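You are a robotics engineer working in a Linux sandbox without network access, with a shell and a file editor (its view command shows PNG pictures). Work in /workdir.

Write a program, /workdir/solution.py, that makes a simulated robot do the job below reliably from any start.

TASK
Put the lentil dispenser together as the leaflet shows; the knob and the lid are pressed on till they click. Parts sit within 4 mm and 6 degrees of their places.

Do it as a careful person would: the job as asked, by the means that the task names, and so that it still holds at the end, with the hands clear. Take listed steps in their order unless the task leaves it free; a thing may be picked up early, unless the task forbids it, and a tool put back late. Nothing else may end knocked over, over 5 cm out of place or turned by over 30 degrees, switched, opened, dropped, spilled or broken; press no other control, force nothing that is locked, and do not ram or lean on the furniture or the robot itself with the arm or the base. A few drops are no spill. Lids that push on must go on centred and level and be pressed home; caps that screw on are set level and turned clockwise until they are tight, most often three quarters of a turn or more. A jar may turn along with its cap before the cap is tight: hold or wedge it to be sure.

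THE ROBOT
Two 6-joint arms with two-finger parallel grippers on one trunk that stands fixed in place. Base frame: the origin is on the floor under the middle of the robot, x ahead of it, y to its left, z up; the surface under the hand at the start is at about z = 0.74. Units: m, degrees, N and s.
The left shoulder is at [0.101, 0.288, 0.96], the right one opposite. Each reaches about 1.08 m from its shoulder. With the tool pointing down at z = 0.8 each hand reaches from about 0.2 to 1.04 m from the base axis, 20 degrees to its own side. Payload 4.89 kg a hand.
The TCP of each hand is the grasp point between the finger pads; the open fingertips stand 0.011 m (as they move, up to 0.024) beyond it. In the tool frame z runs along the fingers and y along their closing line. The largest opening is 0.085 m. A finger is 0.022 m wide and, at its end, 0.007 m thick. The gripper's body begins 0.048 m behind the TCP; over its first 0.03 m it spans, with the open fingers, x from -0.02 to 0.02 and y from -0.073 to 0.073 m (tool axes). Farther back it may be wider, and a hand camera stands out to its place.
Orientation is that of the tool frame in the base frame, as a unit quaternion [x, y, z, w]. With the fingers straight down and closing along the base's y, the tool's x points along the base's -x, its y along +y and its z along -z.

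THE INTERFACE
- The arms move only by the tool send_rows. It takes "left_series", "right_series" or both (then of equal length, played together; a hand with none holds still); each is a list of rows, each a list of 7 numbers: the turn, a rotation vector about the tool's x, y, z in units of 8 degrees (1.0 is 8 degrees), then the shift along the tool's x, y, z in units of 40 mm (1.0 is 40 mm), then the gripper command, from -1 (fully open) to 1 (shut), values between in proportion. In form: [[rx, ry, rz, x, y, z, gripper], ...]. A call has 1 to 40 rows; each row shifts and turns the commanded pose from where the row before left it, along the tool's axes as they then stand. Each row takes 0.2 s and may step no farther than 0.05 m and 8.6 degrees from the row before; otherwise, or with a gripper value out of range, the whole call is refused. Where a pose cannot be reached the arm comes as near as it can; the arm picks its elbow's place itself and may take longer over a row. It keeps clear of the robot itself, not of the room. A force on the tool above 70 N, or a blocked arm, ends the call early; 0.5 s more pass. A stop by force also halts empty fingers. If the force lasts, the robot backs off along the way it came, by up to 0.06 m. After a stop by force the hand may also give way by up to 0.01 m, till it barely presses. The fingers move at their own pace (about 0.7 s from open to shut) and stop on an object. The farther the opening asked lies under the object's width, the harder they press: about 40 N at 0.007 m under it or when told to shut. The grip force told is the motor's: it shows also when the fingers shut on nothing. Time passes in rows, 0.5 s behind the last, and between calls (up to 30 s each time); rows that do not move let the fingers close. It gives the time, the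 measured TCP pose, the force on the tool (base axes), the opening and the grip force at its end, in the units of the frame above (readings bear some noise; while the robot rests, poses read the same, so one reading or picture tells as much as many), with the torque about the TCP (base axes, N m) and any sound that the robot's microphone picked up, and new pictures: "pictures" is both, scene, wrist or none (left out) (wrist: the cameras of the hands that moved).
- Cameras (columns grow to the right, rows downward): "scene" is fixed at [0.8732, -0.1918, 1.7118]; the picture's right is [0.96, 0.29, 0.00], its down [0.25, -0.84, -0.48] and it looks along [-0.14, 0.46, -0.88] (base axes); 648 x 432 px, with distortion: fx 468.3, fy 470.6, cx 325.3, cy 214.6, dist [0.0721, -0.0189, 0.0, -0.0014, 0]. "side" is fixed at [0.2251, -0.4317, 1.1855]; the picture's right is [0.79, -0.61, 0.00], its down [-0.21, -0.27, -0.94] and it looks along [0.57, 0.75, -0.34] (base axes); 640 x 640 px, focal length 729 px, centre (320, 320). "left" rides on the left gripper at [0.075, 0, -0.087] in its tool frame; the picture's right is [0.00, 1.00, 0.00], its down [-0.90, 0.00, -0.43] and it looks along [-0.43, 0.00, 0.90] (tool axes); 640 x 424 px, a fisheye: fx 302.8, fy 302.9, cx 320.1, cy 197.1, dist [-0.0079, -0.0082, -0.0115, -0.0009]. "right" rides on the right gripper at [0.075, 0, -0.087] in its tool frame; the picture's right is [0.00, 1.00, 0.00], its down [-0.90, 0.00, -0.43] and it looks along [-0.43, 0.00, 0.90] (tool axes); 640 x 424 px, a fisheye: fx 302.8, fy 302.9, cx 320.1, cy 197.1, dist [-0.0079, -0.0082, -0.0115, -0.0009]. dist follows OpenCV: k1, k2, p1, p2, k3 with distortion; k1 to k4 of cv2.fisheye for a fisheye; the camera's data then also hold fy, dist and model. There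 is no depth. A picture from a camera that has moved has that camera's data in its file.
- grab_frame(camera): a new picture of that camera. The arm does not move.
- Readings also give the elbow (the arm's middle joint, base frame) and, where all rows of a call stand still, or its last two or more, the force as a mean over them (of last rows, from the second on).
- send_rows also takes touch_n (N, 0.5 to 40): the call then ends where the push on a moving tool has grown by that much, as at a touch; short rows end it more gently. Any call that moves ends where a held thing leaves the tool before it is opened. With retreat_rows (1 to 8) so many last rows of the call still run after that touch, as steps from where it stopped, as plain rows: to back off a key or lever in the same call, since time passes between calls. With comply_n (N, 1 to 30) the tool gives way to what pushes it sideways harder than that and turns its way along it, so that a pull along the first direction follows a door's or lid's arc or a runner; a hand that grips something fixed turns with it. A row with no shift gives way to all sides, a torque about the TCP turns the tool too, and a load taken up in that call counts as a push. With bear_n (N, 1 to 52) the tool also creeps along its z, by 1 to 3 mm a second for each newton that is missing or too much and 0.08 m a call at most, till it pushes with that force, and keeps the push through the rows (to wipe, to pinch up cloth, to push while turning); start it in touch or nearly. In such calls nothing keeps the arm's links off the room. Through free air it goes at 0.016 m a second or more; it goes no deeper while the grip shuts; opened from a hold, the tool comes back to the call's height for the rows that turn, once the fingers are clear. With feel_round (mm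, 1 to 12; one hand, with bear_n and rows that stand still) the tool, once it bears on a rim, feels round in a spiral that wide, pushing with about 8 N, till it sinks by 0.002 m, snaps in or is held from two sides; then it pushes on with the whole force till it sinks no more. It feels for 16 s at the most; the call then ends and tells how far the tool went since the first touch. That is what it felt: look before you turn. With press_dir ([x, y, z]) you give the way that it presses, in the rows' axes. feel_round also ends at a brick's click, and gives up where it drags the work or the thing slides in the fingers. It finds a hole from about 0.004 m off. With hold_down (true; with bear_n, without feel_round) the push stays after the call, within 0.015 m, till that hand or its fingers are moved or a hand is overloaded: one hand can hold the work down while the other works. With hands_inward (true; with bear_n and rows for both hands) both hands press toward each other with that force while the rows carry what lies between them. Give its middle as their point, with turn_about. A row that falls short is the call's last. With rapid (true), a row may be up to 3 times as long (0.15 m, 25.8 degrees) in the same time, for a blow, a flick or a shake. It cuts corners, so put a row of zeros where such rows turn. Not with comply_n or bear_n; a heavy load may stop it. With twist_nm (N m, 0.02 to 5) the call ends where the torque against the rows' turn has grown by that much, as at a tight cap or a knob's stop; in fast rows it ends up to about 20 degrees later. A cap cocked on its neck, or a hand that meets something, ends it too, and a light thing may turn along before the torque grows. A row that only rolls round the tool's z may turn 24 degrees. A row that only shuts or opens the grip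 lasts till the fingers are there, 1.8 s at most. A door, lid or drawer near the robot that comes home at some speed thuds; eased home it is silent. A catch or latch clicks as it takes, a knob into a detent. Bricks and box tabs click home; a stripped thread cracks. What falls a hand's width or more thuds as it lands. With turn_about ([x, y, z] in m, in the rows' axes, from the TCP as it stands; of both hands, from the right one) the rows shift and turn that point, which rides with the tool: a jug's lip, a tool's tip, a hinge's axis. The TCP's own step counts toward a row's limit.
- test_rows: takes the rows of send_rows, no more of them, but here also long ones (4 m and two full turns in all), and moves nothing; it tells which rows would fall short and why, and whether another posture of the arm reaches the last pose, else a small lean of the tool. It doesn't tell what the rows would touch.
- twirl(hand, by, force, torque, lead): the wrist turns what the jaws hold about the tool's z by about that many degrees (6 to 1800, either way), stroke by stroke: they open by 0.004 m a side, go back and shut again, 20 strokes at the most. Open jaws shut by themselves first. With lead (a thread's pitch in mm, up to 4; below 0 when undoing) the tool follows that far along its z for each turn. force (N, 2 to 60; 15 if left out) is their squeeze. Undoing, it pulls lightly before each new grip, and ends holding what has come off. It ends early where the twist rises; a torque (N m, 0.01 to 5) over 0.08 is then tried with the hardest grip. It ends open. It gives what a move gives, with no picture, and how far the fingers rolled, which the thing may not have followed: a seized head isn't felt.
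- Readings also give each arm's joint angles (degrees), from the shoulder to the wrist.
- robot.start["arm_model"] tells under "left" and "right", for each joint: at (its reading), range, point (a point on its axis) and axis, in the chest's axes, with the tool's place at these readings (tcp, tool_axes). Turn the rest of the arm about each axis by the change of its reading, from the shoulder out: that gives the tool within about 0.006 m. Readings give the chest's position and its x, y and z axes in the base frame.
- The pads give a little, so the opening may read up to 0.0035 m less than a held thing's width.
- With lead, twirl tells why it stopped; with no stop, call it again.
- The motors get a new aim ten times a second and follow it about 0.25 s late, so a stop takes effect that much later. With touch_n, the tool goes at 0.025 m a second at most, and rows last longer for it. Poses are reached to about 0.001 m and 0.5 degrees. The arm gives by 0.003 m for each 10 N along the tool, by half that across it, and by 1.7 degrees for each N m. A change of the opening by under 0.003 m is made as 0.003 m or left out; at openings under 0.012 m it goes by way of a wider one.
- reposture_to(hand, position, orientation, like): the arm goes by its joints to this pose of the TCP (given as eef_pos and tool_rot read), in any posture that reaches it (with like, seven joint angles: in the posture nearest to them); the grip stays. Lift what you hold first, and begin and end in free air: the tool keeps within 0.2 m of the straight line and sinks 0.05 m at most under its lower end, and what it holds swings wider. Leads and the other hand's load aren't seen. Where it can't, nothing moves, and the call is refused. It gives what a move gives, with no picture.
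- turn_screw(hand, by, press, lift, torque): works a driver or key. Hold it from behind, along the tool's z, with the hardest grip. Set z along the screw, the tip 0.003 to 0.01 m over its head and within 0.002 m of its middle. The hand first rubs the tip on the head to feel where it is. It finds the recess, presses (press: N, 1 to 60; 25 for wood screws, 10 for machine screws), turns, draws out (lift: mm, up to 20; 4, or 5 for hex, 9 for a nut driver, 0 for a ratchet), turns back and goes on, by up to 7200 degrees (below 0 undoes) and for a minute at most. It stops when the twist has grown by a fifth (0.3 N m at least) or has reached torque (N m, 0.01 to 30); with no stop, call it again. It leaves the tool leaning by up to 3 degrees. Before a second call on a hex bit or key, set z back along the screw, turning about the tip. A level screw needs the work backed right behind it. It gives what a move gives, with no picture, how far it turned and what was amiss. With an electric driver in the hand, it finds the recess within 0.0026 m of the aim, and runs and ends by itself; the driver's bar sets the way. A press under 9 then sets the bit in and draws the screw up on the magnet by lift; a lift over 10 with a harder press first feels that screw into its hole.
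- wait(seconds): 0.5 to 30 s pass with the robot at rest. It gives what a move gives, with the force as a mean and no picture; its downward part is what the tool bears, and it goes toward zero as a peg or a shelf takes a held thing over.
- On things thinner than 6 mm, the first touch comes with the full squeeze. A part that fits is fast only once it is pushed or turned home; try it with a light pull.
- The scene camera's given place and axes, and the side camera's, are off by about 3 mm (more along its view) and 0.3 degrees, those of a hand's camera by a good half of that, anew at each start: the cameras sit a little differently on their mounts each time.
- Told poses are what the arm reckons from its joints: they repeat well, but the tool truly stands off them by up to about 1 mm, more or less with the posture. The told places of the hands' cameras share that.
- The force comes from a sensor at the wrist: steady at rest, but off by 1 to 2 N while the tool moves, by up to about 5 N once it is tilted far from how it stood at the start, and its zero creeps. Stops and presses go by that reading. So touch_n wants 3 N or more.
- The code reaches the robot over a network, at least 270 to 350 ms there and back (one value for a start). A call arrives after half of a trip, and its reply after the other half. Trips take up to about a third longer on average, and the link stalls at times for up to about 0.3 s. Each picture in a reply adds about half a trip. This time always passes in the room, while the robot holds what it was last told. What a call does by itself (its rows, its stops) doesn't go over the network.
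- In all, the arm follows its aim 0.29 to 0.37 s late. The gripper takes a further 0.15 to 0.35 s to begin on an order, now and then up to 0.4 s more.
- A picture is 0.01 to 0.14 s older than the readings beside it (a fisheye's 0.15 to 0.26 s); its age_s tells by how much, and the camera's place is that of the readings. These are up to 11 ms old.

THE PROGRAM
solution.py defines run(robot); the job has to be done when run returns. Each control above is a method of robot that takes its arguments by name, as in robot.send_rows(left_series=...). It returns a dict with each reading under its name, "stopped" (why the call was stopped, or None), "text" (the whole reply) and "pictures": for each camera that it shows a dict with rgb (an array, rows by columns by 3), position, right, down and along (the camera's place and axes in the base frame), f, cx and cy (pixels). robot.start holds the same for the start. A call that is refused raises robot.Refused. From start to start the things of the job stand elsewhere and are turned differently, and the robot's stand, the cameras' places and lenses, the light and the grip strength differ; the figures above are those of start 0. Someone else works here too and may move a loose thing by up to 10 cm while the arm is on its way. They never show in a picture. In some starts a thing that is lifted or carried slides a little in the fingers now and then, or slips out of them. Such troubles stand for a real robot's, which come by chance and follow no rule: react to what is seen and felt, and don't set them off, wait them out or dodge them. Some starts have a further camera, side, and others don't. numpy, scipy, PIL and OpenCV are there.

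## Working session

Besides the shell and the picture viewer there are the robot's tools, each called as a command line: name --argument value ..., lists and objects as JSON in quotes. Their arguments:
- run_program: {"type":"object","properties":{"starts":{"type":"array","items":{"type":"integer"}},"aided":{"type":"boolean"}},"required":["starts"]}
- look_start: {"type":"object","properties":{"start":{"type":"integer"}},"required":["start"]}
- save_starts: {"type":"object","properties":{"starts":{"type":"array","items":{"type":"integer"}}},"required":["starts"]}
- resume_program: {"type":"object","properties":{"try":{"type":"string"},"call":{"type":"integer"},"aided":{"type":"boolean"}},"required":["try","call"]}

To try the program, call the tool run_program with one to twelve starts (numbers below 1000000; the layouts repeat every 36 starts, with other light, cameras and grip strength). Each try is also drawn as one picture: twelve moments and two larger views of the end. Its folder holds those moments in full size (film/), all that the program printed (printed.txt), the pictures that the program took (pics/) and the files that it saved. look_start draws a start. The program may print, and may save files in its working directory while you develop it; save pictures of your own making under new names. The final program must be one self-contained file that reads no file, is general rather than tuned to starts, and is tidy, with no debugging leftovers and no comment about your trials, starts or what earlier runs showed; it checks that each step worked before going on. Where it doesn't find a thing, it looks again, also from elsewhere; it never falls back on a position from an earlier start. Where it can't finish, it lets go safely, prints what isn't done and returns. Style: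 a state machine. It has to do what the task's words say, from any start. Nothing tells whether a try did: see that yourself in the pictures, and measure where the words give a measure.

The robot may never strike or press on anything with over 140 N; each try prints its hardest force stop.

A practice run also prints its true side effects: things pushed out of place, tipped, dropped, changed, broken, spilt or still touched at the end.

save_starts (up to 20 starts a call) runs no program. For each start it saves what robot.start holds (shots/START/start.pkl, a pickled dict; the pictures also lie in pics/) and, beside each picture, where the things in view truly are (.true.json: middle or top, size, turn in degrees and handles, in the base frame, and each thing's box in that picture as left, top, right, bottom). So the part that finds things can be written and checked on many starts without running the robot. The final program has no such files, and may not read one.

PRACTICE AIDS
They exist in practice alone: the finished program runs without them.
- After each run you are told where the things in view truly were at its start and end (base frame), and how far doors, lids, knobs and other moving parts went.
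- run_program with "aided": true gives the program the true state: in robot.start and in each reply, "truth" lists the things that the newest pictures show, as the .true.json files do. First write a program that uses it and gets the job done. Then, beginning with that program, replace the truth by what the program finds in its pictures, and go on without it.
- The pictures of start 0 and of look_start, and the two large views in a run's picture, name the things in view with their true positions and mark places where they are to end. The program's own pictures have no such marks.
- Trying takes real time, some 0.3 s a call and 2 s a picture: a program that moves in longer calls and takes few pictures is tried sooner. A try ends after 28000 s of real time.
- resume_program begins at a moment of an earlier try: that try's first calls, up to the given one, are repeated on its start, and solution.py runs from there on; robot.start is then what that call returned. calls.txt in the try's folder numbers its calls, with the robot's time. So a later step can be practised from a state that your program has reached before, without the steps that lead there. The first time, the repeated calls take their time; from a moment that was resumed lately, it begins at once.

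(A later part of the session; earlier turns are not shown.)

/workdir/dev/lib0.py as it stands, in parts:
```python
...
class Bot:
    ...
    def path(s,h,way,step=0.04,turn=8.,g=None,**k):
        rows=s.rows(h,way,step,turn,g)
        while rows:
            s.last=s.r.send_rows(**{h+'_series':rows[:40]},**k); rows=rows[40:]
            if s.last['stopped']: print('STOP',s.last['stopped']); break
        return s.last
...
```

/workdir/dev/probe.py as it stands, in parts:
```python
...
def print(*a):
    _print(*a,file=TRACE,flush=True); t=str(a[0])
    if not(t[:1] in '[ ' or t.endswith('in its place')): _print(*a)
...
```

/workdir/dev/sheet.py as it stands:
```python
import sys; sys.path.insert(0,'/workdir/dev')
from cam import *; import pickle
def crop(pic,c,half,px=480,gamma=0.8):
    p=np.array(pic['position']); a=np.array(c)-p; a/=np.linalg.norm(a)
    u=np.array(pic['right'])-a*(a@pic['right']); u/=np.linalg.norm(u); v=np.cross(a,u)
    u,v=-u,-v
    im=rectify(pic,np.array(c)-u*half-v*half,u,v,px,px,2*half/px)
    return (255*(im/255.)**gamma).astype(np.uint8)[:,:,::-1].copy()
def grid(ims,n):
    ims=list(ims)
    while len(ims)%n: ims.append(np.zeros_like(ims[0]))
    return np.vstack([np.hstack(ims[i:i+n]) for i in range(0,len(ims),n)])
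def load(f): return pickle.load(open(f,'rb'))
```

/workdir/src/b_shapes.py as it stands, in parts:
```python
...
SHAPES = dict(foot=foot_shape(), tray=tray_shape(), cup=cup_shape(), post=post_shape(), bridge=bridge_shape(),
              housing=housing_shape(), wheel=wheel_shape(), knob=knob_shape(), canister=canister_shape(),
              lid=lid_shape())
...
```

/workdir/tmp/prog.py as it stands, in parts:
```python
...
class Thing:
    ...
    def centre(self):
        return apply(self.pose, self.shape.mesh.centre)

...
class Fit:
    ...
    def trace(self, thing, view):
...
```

run_program --starts '[45,49,50,52,54,55,58,59,110]' --aided true

```text
start 45: the program ran to its end; ended at 731 s after 342 calls; force stops 0; side effects: none; picture: runs/031_start45/film.png
truly, at the start (base frame, m): dispenser foot middle [0.774, 0.32, 0.772], turned -90.0 degrees; spill tray middle [0.764, 0.464, 0.762], turned 178.0 degrees; catch cup middle [0.774, 0.7, 0.777], turned 124.0 degrees; post middle [0.699, 0.455, 0.798], turned -90.0 degrees; post middle [0.699, 0.515, 0.798], turned -90.0 degrees; bridge middle [0.918, 0.642, 0.759], turned 138.0 degrees; wheel housing middle [0.849, 0.185, 0.787], turned -90.0 degrees; paddle wheel middle [0.713, 0.185, 0.775], turned -90.0 degrees; canister middle [0.829, 0.051, 0.794], turned 2.0 degrees; turning knob middle [0.675, 0.083, 0.766], turned -84.0 degrees; canister lid middle [0.681, -0.031, 0.769], turned -90.0 degrees; checked napkin middle [0.82, -0.192, 0.761], its own corners [[0.827, -0.147, 0.741], [0.717, -0.17, 0.742], [0.845, -0.2, 0.78], [0.909, -0.246, 0.741]], 27% lying open
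truly, at the end (base frame, m): dispenser foot middle [0.774, 0.319, 0.772], turned -80.0 degrees; spill tray middle [0.774, 0.32, 0.776], turned 100.0 degrees; catch cup middle [0.774, 0.319, 0.795], turned 59.0 degrees; post middle [0.764, 0.376, 0.812], turned -80.0 degrees; post middle [0.784, 0.262, 0.812], turned -80.0 degrees; bridge middle [0.774, 0.319, 0.85], turned 100.0 degrees; wheel housing middle [0.775, 0.32, 0.879], turned -80.0 degrees; paddle wheel middle [0.77, 0.319, 0.887], turned -80.0 degrees; canister middle [0.775, 0.321, 0.94], turned 10.0 degrees; turning knob middle [0.734, 0.313, 0.887], turned -80.0 degrees; canister lid middle [0.775, 0.321, 0.986], turned -170.0 degrees; door lever middle [0.489, 0.972, 1.021], turned to -0.0 degrees (shut 0.0, open 40.0); checked napkin middle [0.82, -0.192, 0.761], its own corners [[0.827, -0.147, 0.741], [0.717, -0.17, 0.742], [0.845, -0.2, 0.78], [0.909, -0.246, 0.741]], 27% lying open
truly, parts that move: door lever turns from 0 (shut) to 40 (open) degrees: -0 at the start, -0 to -0 on the way, -0 at the end
grasp: the tray is not between the fingers
The dispenser is put together.
real s 1295 rows/pics [1063.   79.] cpu 93 setbacks {'tray': 1}

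start 49: the program ran to its end; ended at 711 s after 340 calls; force stops 0; side effects: none; picture: runs/031_start49/film.png
truly, at the start (base frame, m): dispenser foot middle [0.803, 0.334, 0.772], turned 178.0 degrees; spill tray middle [0.837, 0.471, 0.762], turned -90.0 degrees; catch cup middle [0.755, 0.683, 0.777], turned 20.0 degrees; post middle [0.697, 0.445, 0.798], turned -90.0 degrees; post middle [0.697, 0.505, 0.798], turned -90.0 degrees; bridge middle [0.851, 0.576, 0.766], turned -173.0 degrees; wheel housing middle [0.65, 0.267, 0.787], turned 97.0 degrees; paddle wheel middle [0.712, 0.175, 0.775], turned -90.0 degrees; canister middle [0.835, -0.012, 0.794], turned 90.0 degrees; turning knob middle [0.859, 0.107, 0.766], turned 23.0 degrees; canister lid middle [0.695, -0.066, 0.769], turned 155.0 degrees
truly, at the end (base frame, m): dispenser foot middle [0.803, 0.333, 0.772], turned 168.0 degrees; spill tray middle [0.802, 0.333, 0.776], turned 169.0 degrees; catch cup middle [0.802, 0.333, 0.795], turned -7.0 degrees; post middle [0.746, 0.344, 0.812], turned -102.0 degrees; post middle [0.86, 0.321, 0.812], turned -102.0 degrees; bridge middle [0.803, 0.333, 0.85], turned 168.0 degrees; wheel housing middle [0.802, 0.334, 0.879], turned 168.0 degrees; paddle wheel middle [0.802, 0.329, 0.887], turned -12.0 degrees; canister middle [0.802, 0.335, 0.94], turned 168.0 degrees; turning knob middle [0.794, 0.294, 0.887], turned -12.0 degrees; canister lid middle [0.802, 0.335, 0.986], turned 168.0 degrees; door lever middle [0.489, 0.972, 1.021], turned to -0.0 degrees (shut 0.0, open 40.0); checked napkin middle [0.82, -0.192, 0.761], its own corners [[0.827, -0.147, 0.741], [0.717, -0.17, 0.742], [0.845, -0.2, 0.78], [0.909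, -0.246, 0.741]], 27% lying open
truly, parts that move: door lever turns from 0 (shut) to 40 (open) degrees: -0 at the start, -0 to -0 on the way, -0 at the end
approach: the wheel is no longer where it was
The dispenser is put together.
real s 1214 rows/pics [999.  74.] cpu 87 setbacks {'wheel': 1}

start 50: the program ran to its end; ended at 784 s after 382 calls; force stops 0; side effects: none; picture: runs/031_start50/film.png
truly, at the start (base frame, m): dispenser foot middle [0.774, 0.32, 0.772], turned -90.0 degrees; spill tray middle [0.866, 0.472, 0.762], turned 25.0 degrees; catch cup middle [0.668, 0.587, 0.777], turned -86.0 degrees; post middle [0.699, 0.455, 0.798], turned -90.0 degrees; post middle [0.699, 0.515, 0.798], turned -90.0 degrees; bridge middle [0.878, 0.691, 0.759], turned 91.0 degrees; wheel housing middle [0.815, 0.154, 0.787], turned 8.0 degrees; paddle wheel middle [0.713, 0.185, 0.775], turned -90.0 degrees; canister middle [0.863, 0.004, 0.794], turned 59.0 degrees; turning knob middle [0.74, -0.062, 0.766], turned 147.0 degrees; canister lid middle [0.646, 0.003, 0.769], turned 95.0 degrees; door lever middle [0.489, 0.972, 1.021], turned to -0.0 degrees (shut 0.0, open 40.0); dispenser board middle [0.774, 0.32, 0.758], turned -90.0 degrees; checked napkin middle [0.82, -0.192, 0.761], its own corners [[0.827, -0.147, 0.741], [0.717, -0.17, 0.742], [0.845, -0.2, 0.78], [0.909, -0.246, 0.741]], 27% lying open
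truly, at the end (base frame, m): dispenser foot middle [0.752, 0.299, 0.772], turned -90.0 degrees; spill tray middle [0.752, 0.299, 0.776], turned 90.0 degrees; catch cup middle [0.752, 0.299, 0.795], turned -86.0 degrees; post middle [0.752, 0.357, 0.812], turned -90.0 degrees; post middle [0.752, 0.241, 0.812], turned -90.0 degrees; bridge middle [0.752, 0.299, 0.85], turned 90.0 degrees; wheel housing middle [0.753, 0.298, 0.879], turned 90.0 degrees; paddle wheel middle [0.748, 0.299, 0.887], turned -90.0 degrees; canister middle [0.752, 0.298, 0.94], turned 0.0 degrees; turning knob middle [0.712, 0.299, 0.887], turned 90.0 degrees; canister lid middle [0.752, 0.298, 0.986], turned -180.0 degrees; door lever middle [0.489, 0.972, 1.021], turned to -0.0 degrees (shut 0.0, open 40.0); checked napkin middle [0.82, -0.192, 0.761], its own corners [[0.827, -0.147, 0.741], [0.717, -0.17, 0.742], [0.845, -0.2, 0.78], [0.909, -0.246, 0.741]], 27% lying open
truly, parts that move: door lever turns from 0 (shut) to 40 (open) degrees: -0 at the start, -0 to -0 on the way, -0 at the end
choose: no way is seen to bring the tray to its place
grasp: the lid is not between the fingers
The dispenser is put together.
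real s 1356 rows/pics [1103.   81.] cpu 108 setbacks {'search': 1, 'lid': 1}

start 52: the program ran to its end; ended at 809 s after 395 calls; force stops 0; side effects: none; picture: runs/031_start52/film.png
truly, at the start (base frame, m): dispenser foot middle [0.818, 0.277, 0.772], turned -19.0 degrees; spill tray middle [0.791, 0.444, 0.762], turned 108.0 degrees; catch cup middle [0.734, 0.618, 0.777], turned -30.0 degrees; post middle [0.697, 0.421, 0.798], turned -90.0 degrees; post middle [0.697, 0.481, 0.798], turned -90.0 degrees; bridge middle [0.863, 0.616, 0.766], turned 86.0 degrees; wheel housing middle [0.652, 0.253, 0.787], turned -176.0 degrees; paddle wheel middle [0.712, 0.151, 0.775], turned -90.0 degrees; canister middle [0.87, -0.026, 0.794], turned -66.0 degrees; turning knob middle [0.644, 0.079, 0.766], turned 91.0 degrees; canister lid middle [0.694, 0.002, 0.769], turned -178.0 degrees; checked napkin middle [0.82, -0.192, 0.761], its own corners [[0.827, -0.147, 0.741], [0.717, -0.17, 0.742], [0.845, -0.2, 0.78], [0.909, -0.246, 0.741]], 27% lying open
truly, at the end (base frame, m): dispenser foot middle [0.818, 0.277, 0.772], turned -19.0 degrees; spill tray middle [0.818, 0.277, 0.776], turned 161.0 degrees; catch cup middle [0.819, 0.276, 0.795], turned -67.0 degrees; post middle [0.763, 0.296, 0.812], turned -109.0 degrees; post middle [0.873, 0.257, 0.812], turned -109.0 degrees; bridge middle [0.818, 0.277, 0.85], turned -19.0 degrees; wheel housing middle [0.818, 0.278, 0.879], turned 161.0 degrees; paddle wheel middle [0.817, 0.273, 0.887], turned -19.0 degrees; canister middle [0.817, 0.278, 0.94], turned -109.0 degrees; turning knob middle [0.805, 0.239, 0.887], turned 161.0 degrees; canister lid middle [0.817, 0.278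, 0.986], turned 161.0 degrees; door lever middle [0.489, 0.972, 1.021], turned to -0.0 degrees (shut 0.0, open 40.0); checked napkin middle [0.82, -0.192, 0.761], its own corners [[0.827, -0.147, 0.741], [0.717, -0.17, 0.742], [0.845, -0.2, 0.78], [0.909, -0.246, 0.741]], 27% lying open
truly, parts that move: door lever turns from 0 (shut) to 40 (open) degrees: -0 at the start, -0 to -0 on the way, -0 at the end
grasp: the housing is not between the fingers
the knob stopped 3.3 mm short
carry: the part left the fingers
The dispenser is put together.
real s 1437 rows/pics [1200.   87.] cpu 96 setbacks {'housing': 1, 'lid': 1}

start 54: the program ran to its end; ended at 783 s after 363 calls; force stops 0; side effects: none; picture: runs/031_start54/film.png
truly, at the start (base frame, m): dispenser foot middle [0.782, 0.337, 0.772], turned -157.0 degrees; spill tray middle [0.839, 0.48, 0.762], turned -90.0 degrees; catch cup middle [0.718, 0.611, 0.777], turned -49.0 degrees; post middle [0.699, 0.455, 0.798], turned -90.0 degrees; post middle [0.699, 0.515, 0.798], turned -90.0 degrees; bridge middle [0.877, 0.644, 0.766], turned 52.0 degrees; wheel housing middle [0.818, 0.19, 0.787], turned 82.0 degrees; paddle wheel middle [0.713, 0.185, 0.775], turned -90.0 degrees; canister middle [0.862, 0.021, 0.794], turned 123.0 degrees; turning knob middle [0.775, 0.073, 0.766], turned 88.0 degrees; canister lid middle [0.67, 0.019, 0.769], turned 22.0 degrees; checked napkin middle [0.82, -0.192, 0.761], its own corners [[0.827, -0.147, 0.741], [0.717, -0.17, 0.742], [0.845, -0.2, 0.78], [0.909, -0.246, 0.741]], 27% lying open; dispenser board middle [0.774, 0.32, 0.758], turned -90.0 degrees
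truly, at the end (base frame, m): dispenser foot middle [0.78, 0.336, 0.772], turned -7.0 degrees; spill tray middle [0.78, 0.336, 0.776], turned 173.0 degrees; catch cup middle [0.781, 0.335, 0.795], turned -73.0 degrees; post middle [0.723, 0.343, 0.812], turned -97.0 degrees; post middle [0.838, 0.328, 0.812], turned -97.0 degrees; bridge middle [0.781, 0.336, 0.85], turned -7.0 degrees; wheel housing middle [0.781, 0.336, 0.879], turned 173.0 degrees; paddle wheel middle [0.781, 0.332, 0.887], turned -7.0 degrees; canister middle [0.781, 0.337, 0.94], turned 83.0 degrees; turning knob middle [0.777, 0.296, 0.887], turned -7.0 degrees; canister lid middle [0.781, 0.337, 0.986], turned 83.0 degrees; door lever middle [0.489, 0.972, 1.021], turned to -0.0 degrees (shut 0.0, open 40.0); checked napkin middle [0.82, -0.192, 0.761], its own corners [[0.827, -0.147, 0.741], [0.717, -0.17, 0.742], [0.845, -0.2, 0.78], [0.909, -0.246, 0.741]], 27% lying open
truly, parts that move: door lever turns from 0 (shut) to 40 (open) degrees: -0 at the start, -0 to -0 on the way, -0 at the end
grasp: the part left the fingers
The dispenser is put together.
real s 1390 rows/pics [1162.   82.] cpu 95 setbacks {'foot': 1}

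start 55: the program ran to its end; ended at 656 s after 306 calls; force stops 0; side effects: none; picture: runs/031_start55/film.png
truly, at the start (base frame, m): dispenser foot middle [0.713, 0.332, 0.772], turned -175.0 degrees; spill tray middle [0.818, 0.477, 0.762], turned -60.0 degrees; catch cup middle [0.714, 0.614, 0.777], turned 100.0 degrees; post middle [0.699, 0.455, 0.798], turned -90.0 degrees; post middle [0.699, 0.515, 0.798], turned -90.0 degrees; bridge middle [0.854, 0.682, 0.759], turned -116.0 degrees; wheel housing middle [0.849, 0.185, 0.787], turned -90.0 degrees; paddle wheel middle [0.713, 0.185, 0.775], turned -90.0 degrees; canister middle [0.672, -0.03, 0.794], turned 162.0 degrees; turning knob middle [0.73, 0.104, 0.766], turned -135.0 degrees; canister lid middle [0.798, -0.029, 0.769], turned 78.0 degrees
truly, at the end (base frame, m): dispenser foot middle [0.713, 0.332, 0.772], turned -175.0 degrees; spill tray middle [0.713, 0.332, 0.776], turned 5.0 degrees; catch cup middle [0.712, 0.332, 0.795], turned 76.0 degrees; post middle [0.655, 0.327, 0.812], turned -85.0 degrees; post middle [0.771, 0.336, 0.812], turned -85.0 degrees; bridge middle [0.713, 0.332, 0.85], turned -175.0 degrees; wheel housing middle [0.712, 0.332, 0.879], turned -175.0 degrees; paddle wheel middle [0.713, 0.328, 0.887], turned 5.0 degrees; canister middle [0.711, 0.333, 0.94], turned 95.0 degrees; turning knob middle [0.716, 0.292, 0.887], turned 5.0 degrees; canister lid middle [0.711, 0.333, 0.986], turned 95.0 degrees; door lever middle [0.489, 0.972, 1.021], turned to -0.0 degrees (shut 0.0, open 40.0); checked napkin middle [0.82, -0.192, 0.761], its own corners [[0.827, -0.147, 0.741], [0.717, -0.17, 0.742], [0.845, -0.2, 0.78], [0.909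, -0.246, 0.741]], 27% lying open
truly, parts that move: door lever turns from 0 (shut) to 40 (open) degrees: -0 at the start, -0 to -0 on the way, -0 at the end
The dispenser is put together.
real s 1193 rows/pics [983.  71.] cpu 85 setbacks {}

start 58: the program ran to its end; ended at 799 s after 392 calls; force stops 0; side effects: none; picture: runs/031_start58/film.png
truly, at the start (base frame, m): dispenser foot middle [0.762, 0.296, 0.772], turned -4.0 degrees; spill tray middle [0.852, 0.455, 0.762], turned 28.0 degrees; catch cup middle [0.672, 0.629, 0.777], turned -120.0 degrees; post middle [0.699, 0.455, 0.798], turned -90.0 degrees; post middle [0.699, 0.515, 0.798], turned -90.0 degrees; bridge middle [0.86, 0.645, 0.766], turned -128.0 degrees; wheel housing middle [0.849, 0.127, 0.787], turned 34.0 degrees; paddle wheel middle [0.713, 0.185, 0.775], turned -90.0 degrees; canister middle [0.835, -0.007, 0.794], turned 117.0 degrees; turning knob middle [0.75, 0.116, 0.766], turned -55.0 degrees; canister lid middle [0.708, -0.053, 0.769], turned -137.0 degrees; checked napkin middle [0.82, -0.192, 0.761], its own corners [[0.827, -0.146, 0.741], [0.717, -0.17, 0.742], [0.845, -0.199, 0.78], [0.909, -0.246, 0.741]], 27% lying open; dispenser board middle [0.774, 0.32, 0.758], turned -90.0 degrees
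truly, at the end (base frame, m): dispenser foot middle [0.762, 0.296, 0.772], turned -4.0 degrees; spill tray middle [0.763, 0.295, 0.776], turned -4.0 degrees; catch cup middle [0.764, 0.294, 0.795], turned -146.0 degrees; post middle [0.704, 0.3, 0.812], turned -94.0 degrees; post middle [0.82, 0.291, 0.812], turned -94.0 degrees; bridge middle [0.762, 0.296, 0.85], turned 176.0 degrees; wheel housing middle [0.762, 0.297, 0.879], turned 176.0 degrees; paddle wheel middle [0.761, 0.292, 0.887], turned -4.0 degrees; canister middle [0.761, 0.298, 0.94], turned 86.0 degrees; turning knob middle [0.759, 0.256, 0.887], turned 176.0 degrees; canister lid middle [0.761, 0.298, 0.986], turned -94.0 degrees; door lever middle [0.489, 0.972, 1.021], turned to -0.0 degrees (shut 0.0, open 40.0); checked napkin middle [0.82, -0.192, 0.761], its own corners [[0.827, -0.146, 0.741], [0.717, -0.17, 0.742], [0.845, -0.199, 0.78], [0.909, -0.246, 0.741]], 27% lying open
truly, parts that move: door lever turns from 0 (shut) to 40 (open) degrees: -0 at the start, -0 to -0 on the way, -0 at the end
carry: the part left the fingers
grasp: the part left the fingers
the knob stopped 12.1 mm short
The dispenser is put together.
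real s 1402 rows/pics [1149.   89.] cpu 103 setbacks {'tray': 1, 'cup': 1}

start 59: the program ran to its end; ended at 814 s after 379 calls; force stops 0; side effects: none; picture: runs/031_start59/film.png
truly, at the start (base frame, m): dispenser foot middle [0.801, 0.327, 0.772], turned 119.0 degrees; spill tray middle [0.839, 0.48, 0.762], turned -90.0 degrees; catch cup middle [0.704, 0.585, 0.777], turned -90.0 degrees; post middle [0.699, 0.455, 0.798], turned -90.0 degrees; post middle [0.699, 0.515, 0.798], turned -90.0 degrees; bridge middle [0.825, 0.682, 0.766], turned -25.0 degrees; wheel housing middle [0.865, 0.166, 0.787], turned 57.0 degrees; paddle wheel middle [0.713, 0.185, 0.775], turned -90.0 degrees; canister middle [0.847, -0.022, 0.794], turned -148.0 degrees; turning knob middle [0.738, 0.111, 0.766], turned -78.0 degrees; canister lid middle [0.689, 0.027, 0.769], turned 163.0 degrees; checked napkin middle [0.82, -0.192, 0.761], its own corners [[0.827, -0.147, 0.741], [0.717, -0.17, 0.742], [0.845, -0.2, 0.78], [0.909, -0.246, 0.741]], 27% lying open
truly, at the end (base frame, m): dispenser foot middle [0.801, 0.327, 0.772], turned 119.0 degrees; spill tray middle [0.802, 0.327, 0.776], turned 120.0 degrees; catch cup middle [0.803, 0.326, 0.795], turned -119.0 degrees; post middle [0.773, 0.377, 0.812], turned -61.0 degrees; post middle [0.83, 0.276, 0.812], turned -61.0 degrees; bridge middle [0.802, 0.326, 0.85], turned -61.0 degrees; wheel housing middle [0.802, 0.327, 0.879], turned 119.0 degrees; paddle wheel middle [0.798, 0.325, 0.887], turned -61.0 degrees; canister middle [0.803, 0.326, 0.94], turned 30.0 degrees; turning knob middle [0.766, 0.307, 0.887], turned -61.0 degrees; canister lid middle [0.803, 0.326, 0.986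], turned 120.0 degrees; door lever middle [0.489, 0.972, 1.021], turned to -0.0 degrees (shut 0.0, open 40.0); checked napkin middle [0.82, -0.192, 0.761], its own corners [[0.827, -0.147, 0.741], [0.717, -0.17, 0.742], [0.845, -0.2, 0.78], [0.909, -0.246, 0.741]], 27% lying open
truly, parts that move: door lever turns from 0 (shut) to 40 (open) degrees: -0 at the start, -0 to -0 on the way, -0 at the end
the knob stopped 15.1 mm short
the canister stopped 4.3 mm short
approach: the lid is no longer where it was
The dispenser is put together.
real s 1492 rows/pics [1250.   85.] cpu 101 setbacks {'lid': 1}

start 110: the program ran to its end; ended at 992 s after 476 calls; force stops 0; side effects: none; picture: runs/031_start110/film.png
truly, at the start (base frame, m): dispenser foot middle [0.824, 0.32, 0.772], turned -90.0 degrees; spill tray middle [0.893, 0.461, 0.762], turned -18.0 degrees; catch cup middle [0.732, 0.679, 0.777], turned 158.0 degrees; post middle [0.749, 0.455, 0.798], turned -90.0 degrees; post middle [0.749, 0.515, 0.798], turned -90.0 degrees; bridge middle [0.932, 0.691, 0.759], turned -175.0 degrees; wheel housing middle [0.882, 0.176, 0.787], turned 61.0 degrees; paddle wheel middle [0.763, 0.185, 0.775], turned -90.0 degrees; canister middle [0.741, 0.018, 0.794], turned -96.0 degrees; turning knob middle [0.916, 0.049, 0.766], turned 175.0 degrees; canister lid middle [0.877, -0.052, 0.769], turned -46.0 degrees; checked napkin middle [0.87, -0.192, 0.761], its own corners [[0.877, -0.146, 0.741], [0.767, -0.17, 0.742], [0.895, -0.199, 0.78], [0.959, -0.246, 0.741]], 27% lying open
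truly, at the end (base frame, m): dispenser foot middle [0.803, 0.299, 0.772], turned -80.0 degrees; spill tray middle [0.803, 0.299, 0.776], turned -80.0 degrees; catch cup middle [0.805, 0.299, 0.795], turned 116.0 degrees; post middle [0.792, 0.355, 0.812], turned -80.0 degrees; post middle [0.813, 0.241, 0.812], turned -170.0 degrees; bridge middle [0.803, 0.298, 0.85], turned 100.0 degrees; wheel housing middle [0.804, 0.299, 0.879], turned 100.0 degrees; paddle wheel middle [0.799, 0.298, 0.887], turned -80.0 degrees; canister middle [0.804, 0.299, 0.94], turned -80.0 degrees; turning knob middle [0.763, 0.292, 0.887], turned -80.0 degrees; canister lid middle [0.804, 0.299, 0.986], turned -81.0 degrees; door lever middle [0.539, 0.972, 1.021], turned to -0.0 degrees (shut 0.0, open 40.0)
truly, parts that move: door lever turns from 0 (shut) to 40 (open) degrees: -0 at the start, -0 to -0 on the way, -0 at the end
approach: the second post is no longer where it was
carry: the part left the fingers
choose: no way is seen to bring the second post to its place
carry: the part left the fingers
The dispenser is put together.
real s 1593 rows/pics [1290.  114.] cpu 128 setbacks {'second post': 3, 'search': 1}
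```

```bash
cd /workdir; cat > dev/tr.sh <<'E'
#!/bin/bash
# tr.sh RUNGLOB PATTERN BEFORE AFTER WIDTH
for r in /workdir/runs/$1; do grep -q -E "$2" $r/trace.txt && { echo "== ${r##*/}"; grep -B${3:-2} -A${4:-2} -E "$2" $r/trace.txt | sed -e 's/\] aim [0-9 ]* \([a-z]\)/] aim \1/' -e 's/  */ /g' | cut -c1-${5:-200}; }; done
E
chmod +x dev/tr.sh; for r in runs/031*; do echo ${r##*/}; grep -h "h0.0" $r/trace.txt | sed -e 's/h-*[0-9.]*//g' -e 's/ lat.*//' -e 's/  */ /g' | cut -c1-260; done
```

```text
031_start110
 press 1.3:1/1 0.9:2/1 0.6:6/2 1.2:11/2 1.5:15/2 1.5:2/2
 press 3.8:1/1 3.5:3/0 3.6:7/0 3.7:11/1 4.0:16/2 4.0:20/2 3.4:23/3! 2.8:24/2! 2.5:0/0!
031_start45
 press -0.2:1/0 -1.0:3/1 -0.8:5/0 -0.9:2/1
 press -1.2:1/0 -1.5:3/1 -1.7:6/1 -1.1:10/1 -1.0:15/1 -1.3:20/2 -0.8:24/3 -1.0:25/2 -1.5:29/3! -2.0:31/3! -2.0:-0/0!
031_start49
 press -0.0:1/1 -0.3:2/0 -1.2:3/1 -0.6:2/1
 press -1.4:0/1 -1.8:2/1 -2.5:5/1 -1.1:9/1 -1.3:13/2 -1.4:18/2 -1.2:22/3 -1.8:26/4 -2.3:29/4! -2.9:31/5! -2.8:1/0!
031_start50
 press 10.5:0/0 9.7:0/1 8.4:0/1 7.4:1/1 5.5:0/1 4.7:1/1 2.8:0/1 2.6:2/0 2.1:4/1 2.1:9/2 2.7:12/2 2.4:16/2 2.8:1/1
 press 4.3:1/0 4.1:2/0 3.1:5/1 3.7:10/2 3.6:13/3 4.5:16/2 3.9:20/4! 3.4:22/4! 3.7:1/1!
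031_start52
 press 2.6:2/2 1.7:4/2 2.3:8/2 2.0:9/1 2.4:14/2 2.6:13/2 2.6:13/2 2.7:13/2 2.5:15/2 2.6:2/2
 press 1.7:1/0 1.1:4/1 1.1:8/1 0.9:13/2 1.2:16/2 1.0:2/0
 press -0.1:1/1 -0.7:3/0 -0.8:10/1 -0.5:14/1 -0.2:19/2 0.0:23/2 -0.3:27/3 -0.4:30/4 -0.5:34/4! -1.2:35/4! -1.5:1/1!
031_start54
 press 10.3:-0/0 10.1:-0/1 8.6:-0/2 7.0:0/1 6.1:-0/0 4.4:-0/0 3.0:0/1 2.8:4/2 2.7:7/2 2.6:11/3 2.5:11/2 1.9:8/2 1.6:12/2 1.8:-1/3
 press 1.5:1/0 1.0:3/0 0.7:6/1 1.1:12/1 1.3:16/2 1.4:19/3 1.4:24/3 1.2:27/3 1.6:30/3 0.9:34/3! 0.9:34/4! 0.8:-0/0!
031_start55
 press 1.9:1/0 1.4:3/0 1.2:5/1 1.4:9/1 1.8:14/2 1.9:0/1
 press 0.9:1/1 0.7:2/1 0.4:5/1 0.5:8/0 0.7:14/1 1.1:16/1 0.5:19/1 0.3:23/3! -0.1:25/3! 0.2:0/1!
031_start58
 press 10.1:0/1 9.9:2/1 9.6:6/1 10.5:11/2 10.4:10/1 10.6:11/0 10.5:11/0 10.7:11/0 10.7:0/0
 press 8.8:-1/1 7.9:1/0 7.3:5/2 5.2:1/2 3.1:1/1 2.4:0/1 1.1:0/1 -0.3:3/1 -1.0:0/1
 press -1.2:1/2 -1.6:2/1 -1.5:6/1 -1.2:10/1 -1.1:14/1 -0.8:19/2 -0.9:22/2 -0.8:26/2 -0.4:30/3 -1.0:33/4! -1.5:34/4! -1.4:0/1!
031_start59
 press 14.8:1/0 14.2:3/1 14.0:6/0 14.5:9/1 14.1:11/1 14.3:10/1 14.3:10/1 14.1:11/1 14.5:0/1
 press 3.0:2/1 2.5:2/1 1.9:4/0 1.9:11/1 1.9:11/1 2.0:11/2 2.1:10/2 1.9:11/1 2.6:16/2 2.5:0/1
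 press 0.1:0/0 -0.2:2/1 -0.3:7/1 -0.4:11/1 0.2:16/1 0.4:20/1 -0.2:25/1 -0.2:29/2! -0.8:32/2! -0.2:-0/0!
```

```bash
cd /workdir && dev/tr.sh '031*' 'not between|no longer|no way' 2 3 170
```

```text
== 031_start110
[131 t265] check 55 62 firs[-2.8 -0.7 -1. ] y-80 t0 foot[-2.6 -1.8 -1. ] y-80 t0 tw[0.6 0.1 0.1 0.4 0.1 0. ]
[131 t265] choose second post left final=False lean 30/60 open 24 c4.9
approach: the second post is no longer where it was
[133 t272] approach 12 
[141 t289] search missing [] doubt [] 0.51
[141 t289] choose second post left final=True lean 0/0 open 34 c0.0
--
[164 t332] search missing [] doubt ['second post'] 0.86
[168 t343] confirm missing [] doubt [] 0.88
choose: no way is seen to bring the second post to its place
[190 t398] search missing [] doubt ['second post'] 0.43 cpu4
[194 t410] confirm missing [] doubt [] 0.59
[194 t410] choose second post left final=True lean 0/0 open 34 c0.1
== 031_start45
[44 t109] choose tray left final=True lean 0/0 open 85 c2.0
[46 t112] approach 79 tray[-0.2 1.7 0.5] y178 t0
grasp: the tray is not between the fingers
[52 t123] grasp 17 gap85.3 w13.7
[62 t142] search missing [] doubt [] 0.69
[62 t142] choose tray left final=True lean 0/0 open 85 c1.8
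== 031_start49
[192 t369] check 70 48 53 66 54 82 hous[ 0.9 -0.9 -0. ] y169 t0 brid[-0.1 0.1 -0. ] y169 t0 tw[-0.5 1. 0.5 -0.2 0.1 -0.1]
[192 t369] choose wheel left final=True lean 0/0 open 85 c0.1
approach: the wheel is no longer where it was
[194 t378] approach 8 
[202 t393] search missing [] doubt [] 0.65
[202 t393] choose wheel left final=True lean 0/0 open 85 c0.1
== 031_start50
 press -0.1:0/0 -0.4:6/1 -0.4:13/2 -0.4:19/3 -0.6:2/2 lat [-1.2 0.3 -0.6]
[44 t105] check 66 foot[-0.9 -1.8 -0.9] y-90 t0 tw[-1.7 -0.1 -0.4 -0. 0. 0.3]
choose: no way is seen to bring the tray to its place
[52 t120] search missing [] doubt ['tray'] 0.32 cpu4
[56 t134] confirm missing [] doubt [] 0.35
[56 t134] choose tray left final=True lean 0/0 open 85 c1.8
--
[315 t611] choose lid left final=True lean 0/10 open 48 c0.9
[317 t618] approach 91 lid[-0.4 -1.2 -1. ] y95 t0
grasp: the lid is not between the fingers
[323 t628] grasp 5 gap47.9 w1.0
[336 t655] search missing [] doubt [] 0.96
[336 t655] choose lid left final=True lean 0/10 open 48 c0.9
== 031_start52
[140 t276] choose housing left final=True lean 0/0 open 80 c0.1
[142 t280] approach 63 hous[-0.3 0.3 -0. ] y-176 t0
grasp: the housing is not between the fingers
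[146 t288] grasp 6 gap80.0 w1.3
[154 t302] search missing [] doubt [] 0.63
[154 t302] choose housing left final=True lean 0/0 open 80 c0.3
== 031_start59
[317 t646] check 58 42 52 42 38 53 62 82 cani[-0.3 -1.1 -1.2] y30 t10 hous[ 0.1 -0.7 -1.2] y120 t10 tw[ 0.3 -0.6 0.7 0.2 -0.8 0.1] (-3.5, -10.5) sway[-4.9 10.5] true br-5
[317 t646] choose lid left final=True lean 0/10 open 48 c0.8
approach: the lid is no longer where it was
[319 t653] approach 1 
[330 t678] search missing [] doubt [] 0.66
[330 t678] choose lid left final=True lean 0/10 open 48 c0.8
```

```bash
cd /workdir && sed -n 1,12p runs/031_start50/trace.txt | cut -c1-200; grep -n -A32 "second post left final=False" runs/031_start110/trace.txt | head -36 | sed -e 's/\] aim [0-9 ]* \([a-z]\)/] aim \1/' -e 's/  */ /g' | cut -c1-170; head -3 runs/031_start110/trace.txt | cut -c1-200; dev/tr.sh '031*5[248]' 'left the fingers' 3 4 170
```

```text
[20 t38] survey missing [] doubt [] 0.54 cpu22
[20 t38] choose foot left final=True lean 0/0 open 46 c0.4 cpu6
[22 t71] approach 64 foot[-1.  -1.5 -0.8] y-90 t0
[29 t83] grasp 64 foot[-0.5 -1.4 -0.8] y-90 t0 gap22.0 w12.8
[31 t85] aim 66 66 41 39 25 65 foot[-0.6 -0.2 -0.8] y-90 t1 slip[-1.2  0.1  0.4  0.8  0.4 -0.1]
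     press -0.1:0/0 -0.4:6/1 -0.4:13/2 -0.4:19/3 -0.6:2/2 lat [-1.2  0.3 -0.6]
[44 t105] check 66 foot[-0.9 -1.8 -0.9] y-90 t0 tw[-1.7 -0.1 -0.4 -0.   0.   0.3]
choose: no way is seen to bring the tray to its place
[52 t120] search missing [] doubt ['tray'] 0.32 cpu4
[56 t134] confirm missing [] doubt [] 0.35
[56 t134] choose tray left final=True lean 0/0 open 85 c1.8
[58 t139] approach 91 tray[-0.4 -1.  -0.7] y25 t0
31:[131 t265] choose second post left final=False lean 30/60 open 24 c4.9
32-approach: the second post is no longer where it was
33-[133 t272] approach 12 
34-[141 t289] search missing [] doubt [] 0.51
35-[141 t289] choose second post left final=True lean 0/0 open 34 c0.0
36-[143 t294] approach 64 seco[-1.9 -0.8 0. ] y-90 t0
37-[153 t310] grasp 63 seco[-1.9 -0.4 0.1] y-90 t0 gap10.1 w0.6
38- call 154 ['heard: thud'] stopped in row 13 (left hand): the held thing left the tool; the commanded pose is now the measured one
39-carry: the part left the fingers
40-[164 t332] search missing [] doubt ['second post'] 0.86
41-[168 t343] confirm missing [] doubt [] 0.88
42-choose: no way is seen to bring the second post to its place
43-[190 t398] search missing [] doubt ['second post'] 0.43 cpu4
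44-[194 t410] confirm missing [] doubt [] 0.59
45-[194 t410] choose second post left final=True lean 0/0 open 34 c0.1
46-[196 t413] approach 74 seco[-0.4 -1.1 0. ] y-86 t0
47-[206 t430] grasp 75 seco[-0.4 -1.5 0.1] y-86 t0 gap10.1 w0.5
48- call 207 [] stopped in row 6 (left hand): the held thing left the tool; the commanded pose is now the measured one
49-carry: the part left the fingers
50-[217 t453] search missing [] doubt ['second post'] 0.42
51-[221 t464] confirm missing [] doubt [] 0.55
52-[221 t464] choose second post left final=True lean 0/0 open 34 c0.1
53-[223 t468] approach 79 seco[-0.3 -1.8 -0. ] y-89 t0
54-[233 t485] grasp 78 seco[-0.3 -1.9 0.2] y-89 t0 gap10.1 w0.9
55-[235 t491] aim seco[-2.2 -0.4 0.1] y-170 t0 foot[-2.2 -1.3 -1.4] y-80 t0 slip[-0.2 -0.1 0. -0. 0.4 -0.1]
56- press 15.6:-0/1 12.6:-1/3 10.5:0/1 7.6:1/1 4.8:-0/1 2.7:0/0 1.4:4/2 1.4:6/1 1.4:1/2 lat [ 0.7 -0.2 1.4]
57-the second post is in its place
58-[252 t516] check 53 70 seco[-3.2 -0.6 -1.5] y-170 t0 foot[-2.5 -1.3 -1.5] y-80 t0 tw[ 0.7 0.2 0.2 -0.2 0.2 -0.1]
59-[252 t516] choose bridge left final=True lean 8/15 open 85 c1.4
60-[254 t521] approach 63 brid[-2.5 -0.9 0.2] y-175 t8
61-[262 t536] grasp 62 brid[-2. -0.6 -0.6] y-175 t8 gap63.7 w1.1
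62-[268 t548] aim brid[-0.8 -0.2 -0.5] y100 t1 foot[-1.2 -0.7 -1.6] y-80 t0 slip[-0.8 -0. 0. 0.1 -0.3 -0.5]
63- press 1.0:2/0 0.9:5/0 1.0:2/0 lat [0.3 1.2 1. ]
[20 t40] survey missing [] doubt ['cup', 'second post'] 0.42 cpu24
[24 t71] confirm missing [] doubt ['second post'] 0.24
[28 t82] confirm missing [] doubt [] 0.55
== 031_start52
[301 t593] approach 92 lid[-1.1 -1.1 -0.9] y-178 t0
[311 t610] grasp 93 lid[-0.5 -0.9 -0.6] y-178 t0 gap24.1 w1.1
 call 312 [] stopped in row 16 (left hand): the held thing left the tool; the commanded pose is now the measured one
carry: the part left the fingers
[325 t641] search missing [] doubt [] 0.69
[325 t641] choose lid right final=False lean 15/15 open 48 c2.4
[328 t653] approach 78 lid[-0.6 1.8 -0.6] y164 t0
[338 t670] grasp 70 lid[ 0.5 2.3 -0.5] y164 t0 gap23.5 w1.1
== 031_start54
[20 t41] choose foot left final=True lean 0/0 open 46 c0.1
[22 t68] approach 75 foot[ 0.9 -0.8 -0.4] y-157 t0
 call 28 [] stopped in row 4 (left hand): the held thing left the tool; the commanded pose is now the measured one
grasp: the part left the fingers
[28 t80] grasp 73 foot[ 1. -1.2 -0.3] y-157 t0 gap0.0 w0.0
[38 t98] search missing [] doubt [] 0.80
[38 t98] choose foot left final=True lean 0/0 open 46 c0.1
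[40 t105] approach 75 foot[ 0.9 -0.5 -0.2] y-157 t0
== 031_start58
[33 t89] approach 94 tray[-0.2 -0.1 -0.1] y28 t0
[43 t106] grasp 75 tray[0.3 0.2 0.2] y28 t0 gap80.1 w0.0
 call 44 [] stopped in row 8 (left hand): the held thing left the tool; the commanded pose is now the measured one
carry: the part left the fingers
[54 t128] search missing [] doubt [] 0.63
[54 t128] choose tray left final=True lean 0/0 open 85 c1.7
[56 t133] approach 81 tray[-0.4 0.3 -0.5] y21 t0
[66 t151] grasp 73 tray[ 0. 0.5 -0. ] y21 t0 gap80.1 w1.0
--
[76 t169] choose cup left final=True lean 0/0 open 78 c0.0
[78 t174] approach 41 cup[ 0.1 -0.5 0.4] y-120 t0
 call 87 [] stopped in row 4 (left hand): the held thing left the tool; the commanded pose is now the measured one
grasp: the part left the fingers
[87 t191] grasp 56 cup[-0.4 -0.5 0.7] y-120 t0 gap15.2 w1.0
[97 t209] search missing [] doubt [] 0.44
[97 t209] choose cup left final=True lean 0/0 open 78 c0.0
[99 t214] approach 38 cup[ 0.5 -0.6 0.3] y-111 t0
```

```bash
cd /workdir && python3 dev/sheet2.py "031_start110:28:second post" "031_start110:26:second post" "031_start110:168:second post" "031_start110:194:second post" "031_start50:56:tray" "031_start58:99:cup" && python3 - <<'E'
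import sys; sys.path[:0]=['/workdir/dev']
from data import *
for run,name,ns in(('031_start110','second post',(20,28,164,168,190,194)),('031_start50','tray',(20,44,52,56))):
    D=load(f'runs/{run}/log.pkl')
    for n in ns:
        s=[s for s in D['snaps'] if s['n']==n][0]; P=s['parts'][name]['pose']; t=Thing(name,SHAPES[name.split()[-1]],P)
        e=[e for e in D['log'] if e['n']<=n][-1]
        print(run,n,s['state'],t.centre.round(3),P[:3,2].round(2),[(x['centre'],x['tilt']) for x in e['truth'] if x['name'].endswith(name.split()[-1])])
E
```

```text
031_start110 20 choose [0.883 0.329 0.761] [-0.02 -1.    0.  ] [([0.749, 0.455, 0.798], 0), ([0.749, 0.515, 0.798], 0)]
031_start110 28 choose [0.883 0.329 0.761] [-0. -1.  0.] [([0.749, 0.455, 0.798], 0), ([0.749, 0.515, 0.798], 0)]
031_start110 164 choose [0.855 0.303 0.761] [ 0.17 -0.98 -0.  ] [([0.793, 0.355, 0.812], 0), ([0.775, 0.407, 0.798], 0)]
031_start110 168 choose [0.855 0.303 0.761] [ 0.17 -0.98  0.  ] [([0.793, 0.355, 0.812], 0), ([0.775, 0.407, 0.798], 0)]
031_start110 190 choose [0.774 0.406 0.798] [ 0. -0.  1.] [([0.793, 0.355, 0.812], 0), ([0.775, 0.407, 0.798], 0)]
031_start110 194 choose [0.774 0.406 0.798] [0. 0. 1.] [([0.793, 0.355, 0.812], 0), ([0.775, 0.407, 0.798], 0)]
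031_start50 20 choose [0.867 0.469 0.756] [ 0.15 -0.05  0.99] [([0.866, 0.472, 0.762], 0)]
031_start50 44 choose [0.867 0.469 0.756] [ 0.15 -0.05  0.99] [([0.866, 0.472, 0.762], 0)]
031_start50 52 choose [0.865 0.471 0.757] [ 0.17 -0.04  0.99] [([0.866, 0.472, 0.762], 0)]
031_start50 56 choose [0.865 0.471 0.762] [ 0. -0.  1.] [([0.866, 0.472, 0.762], 0)]
```

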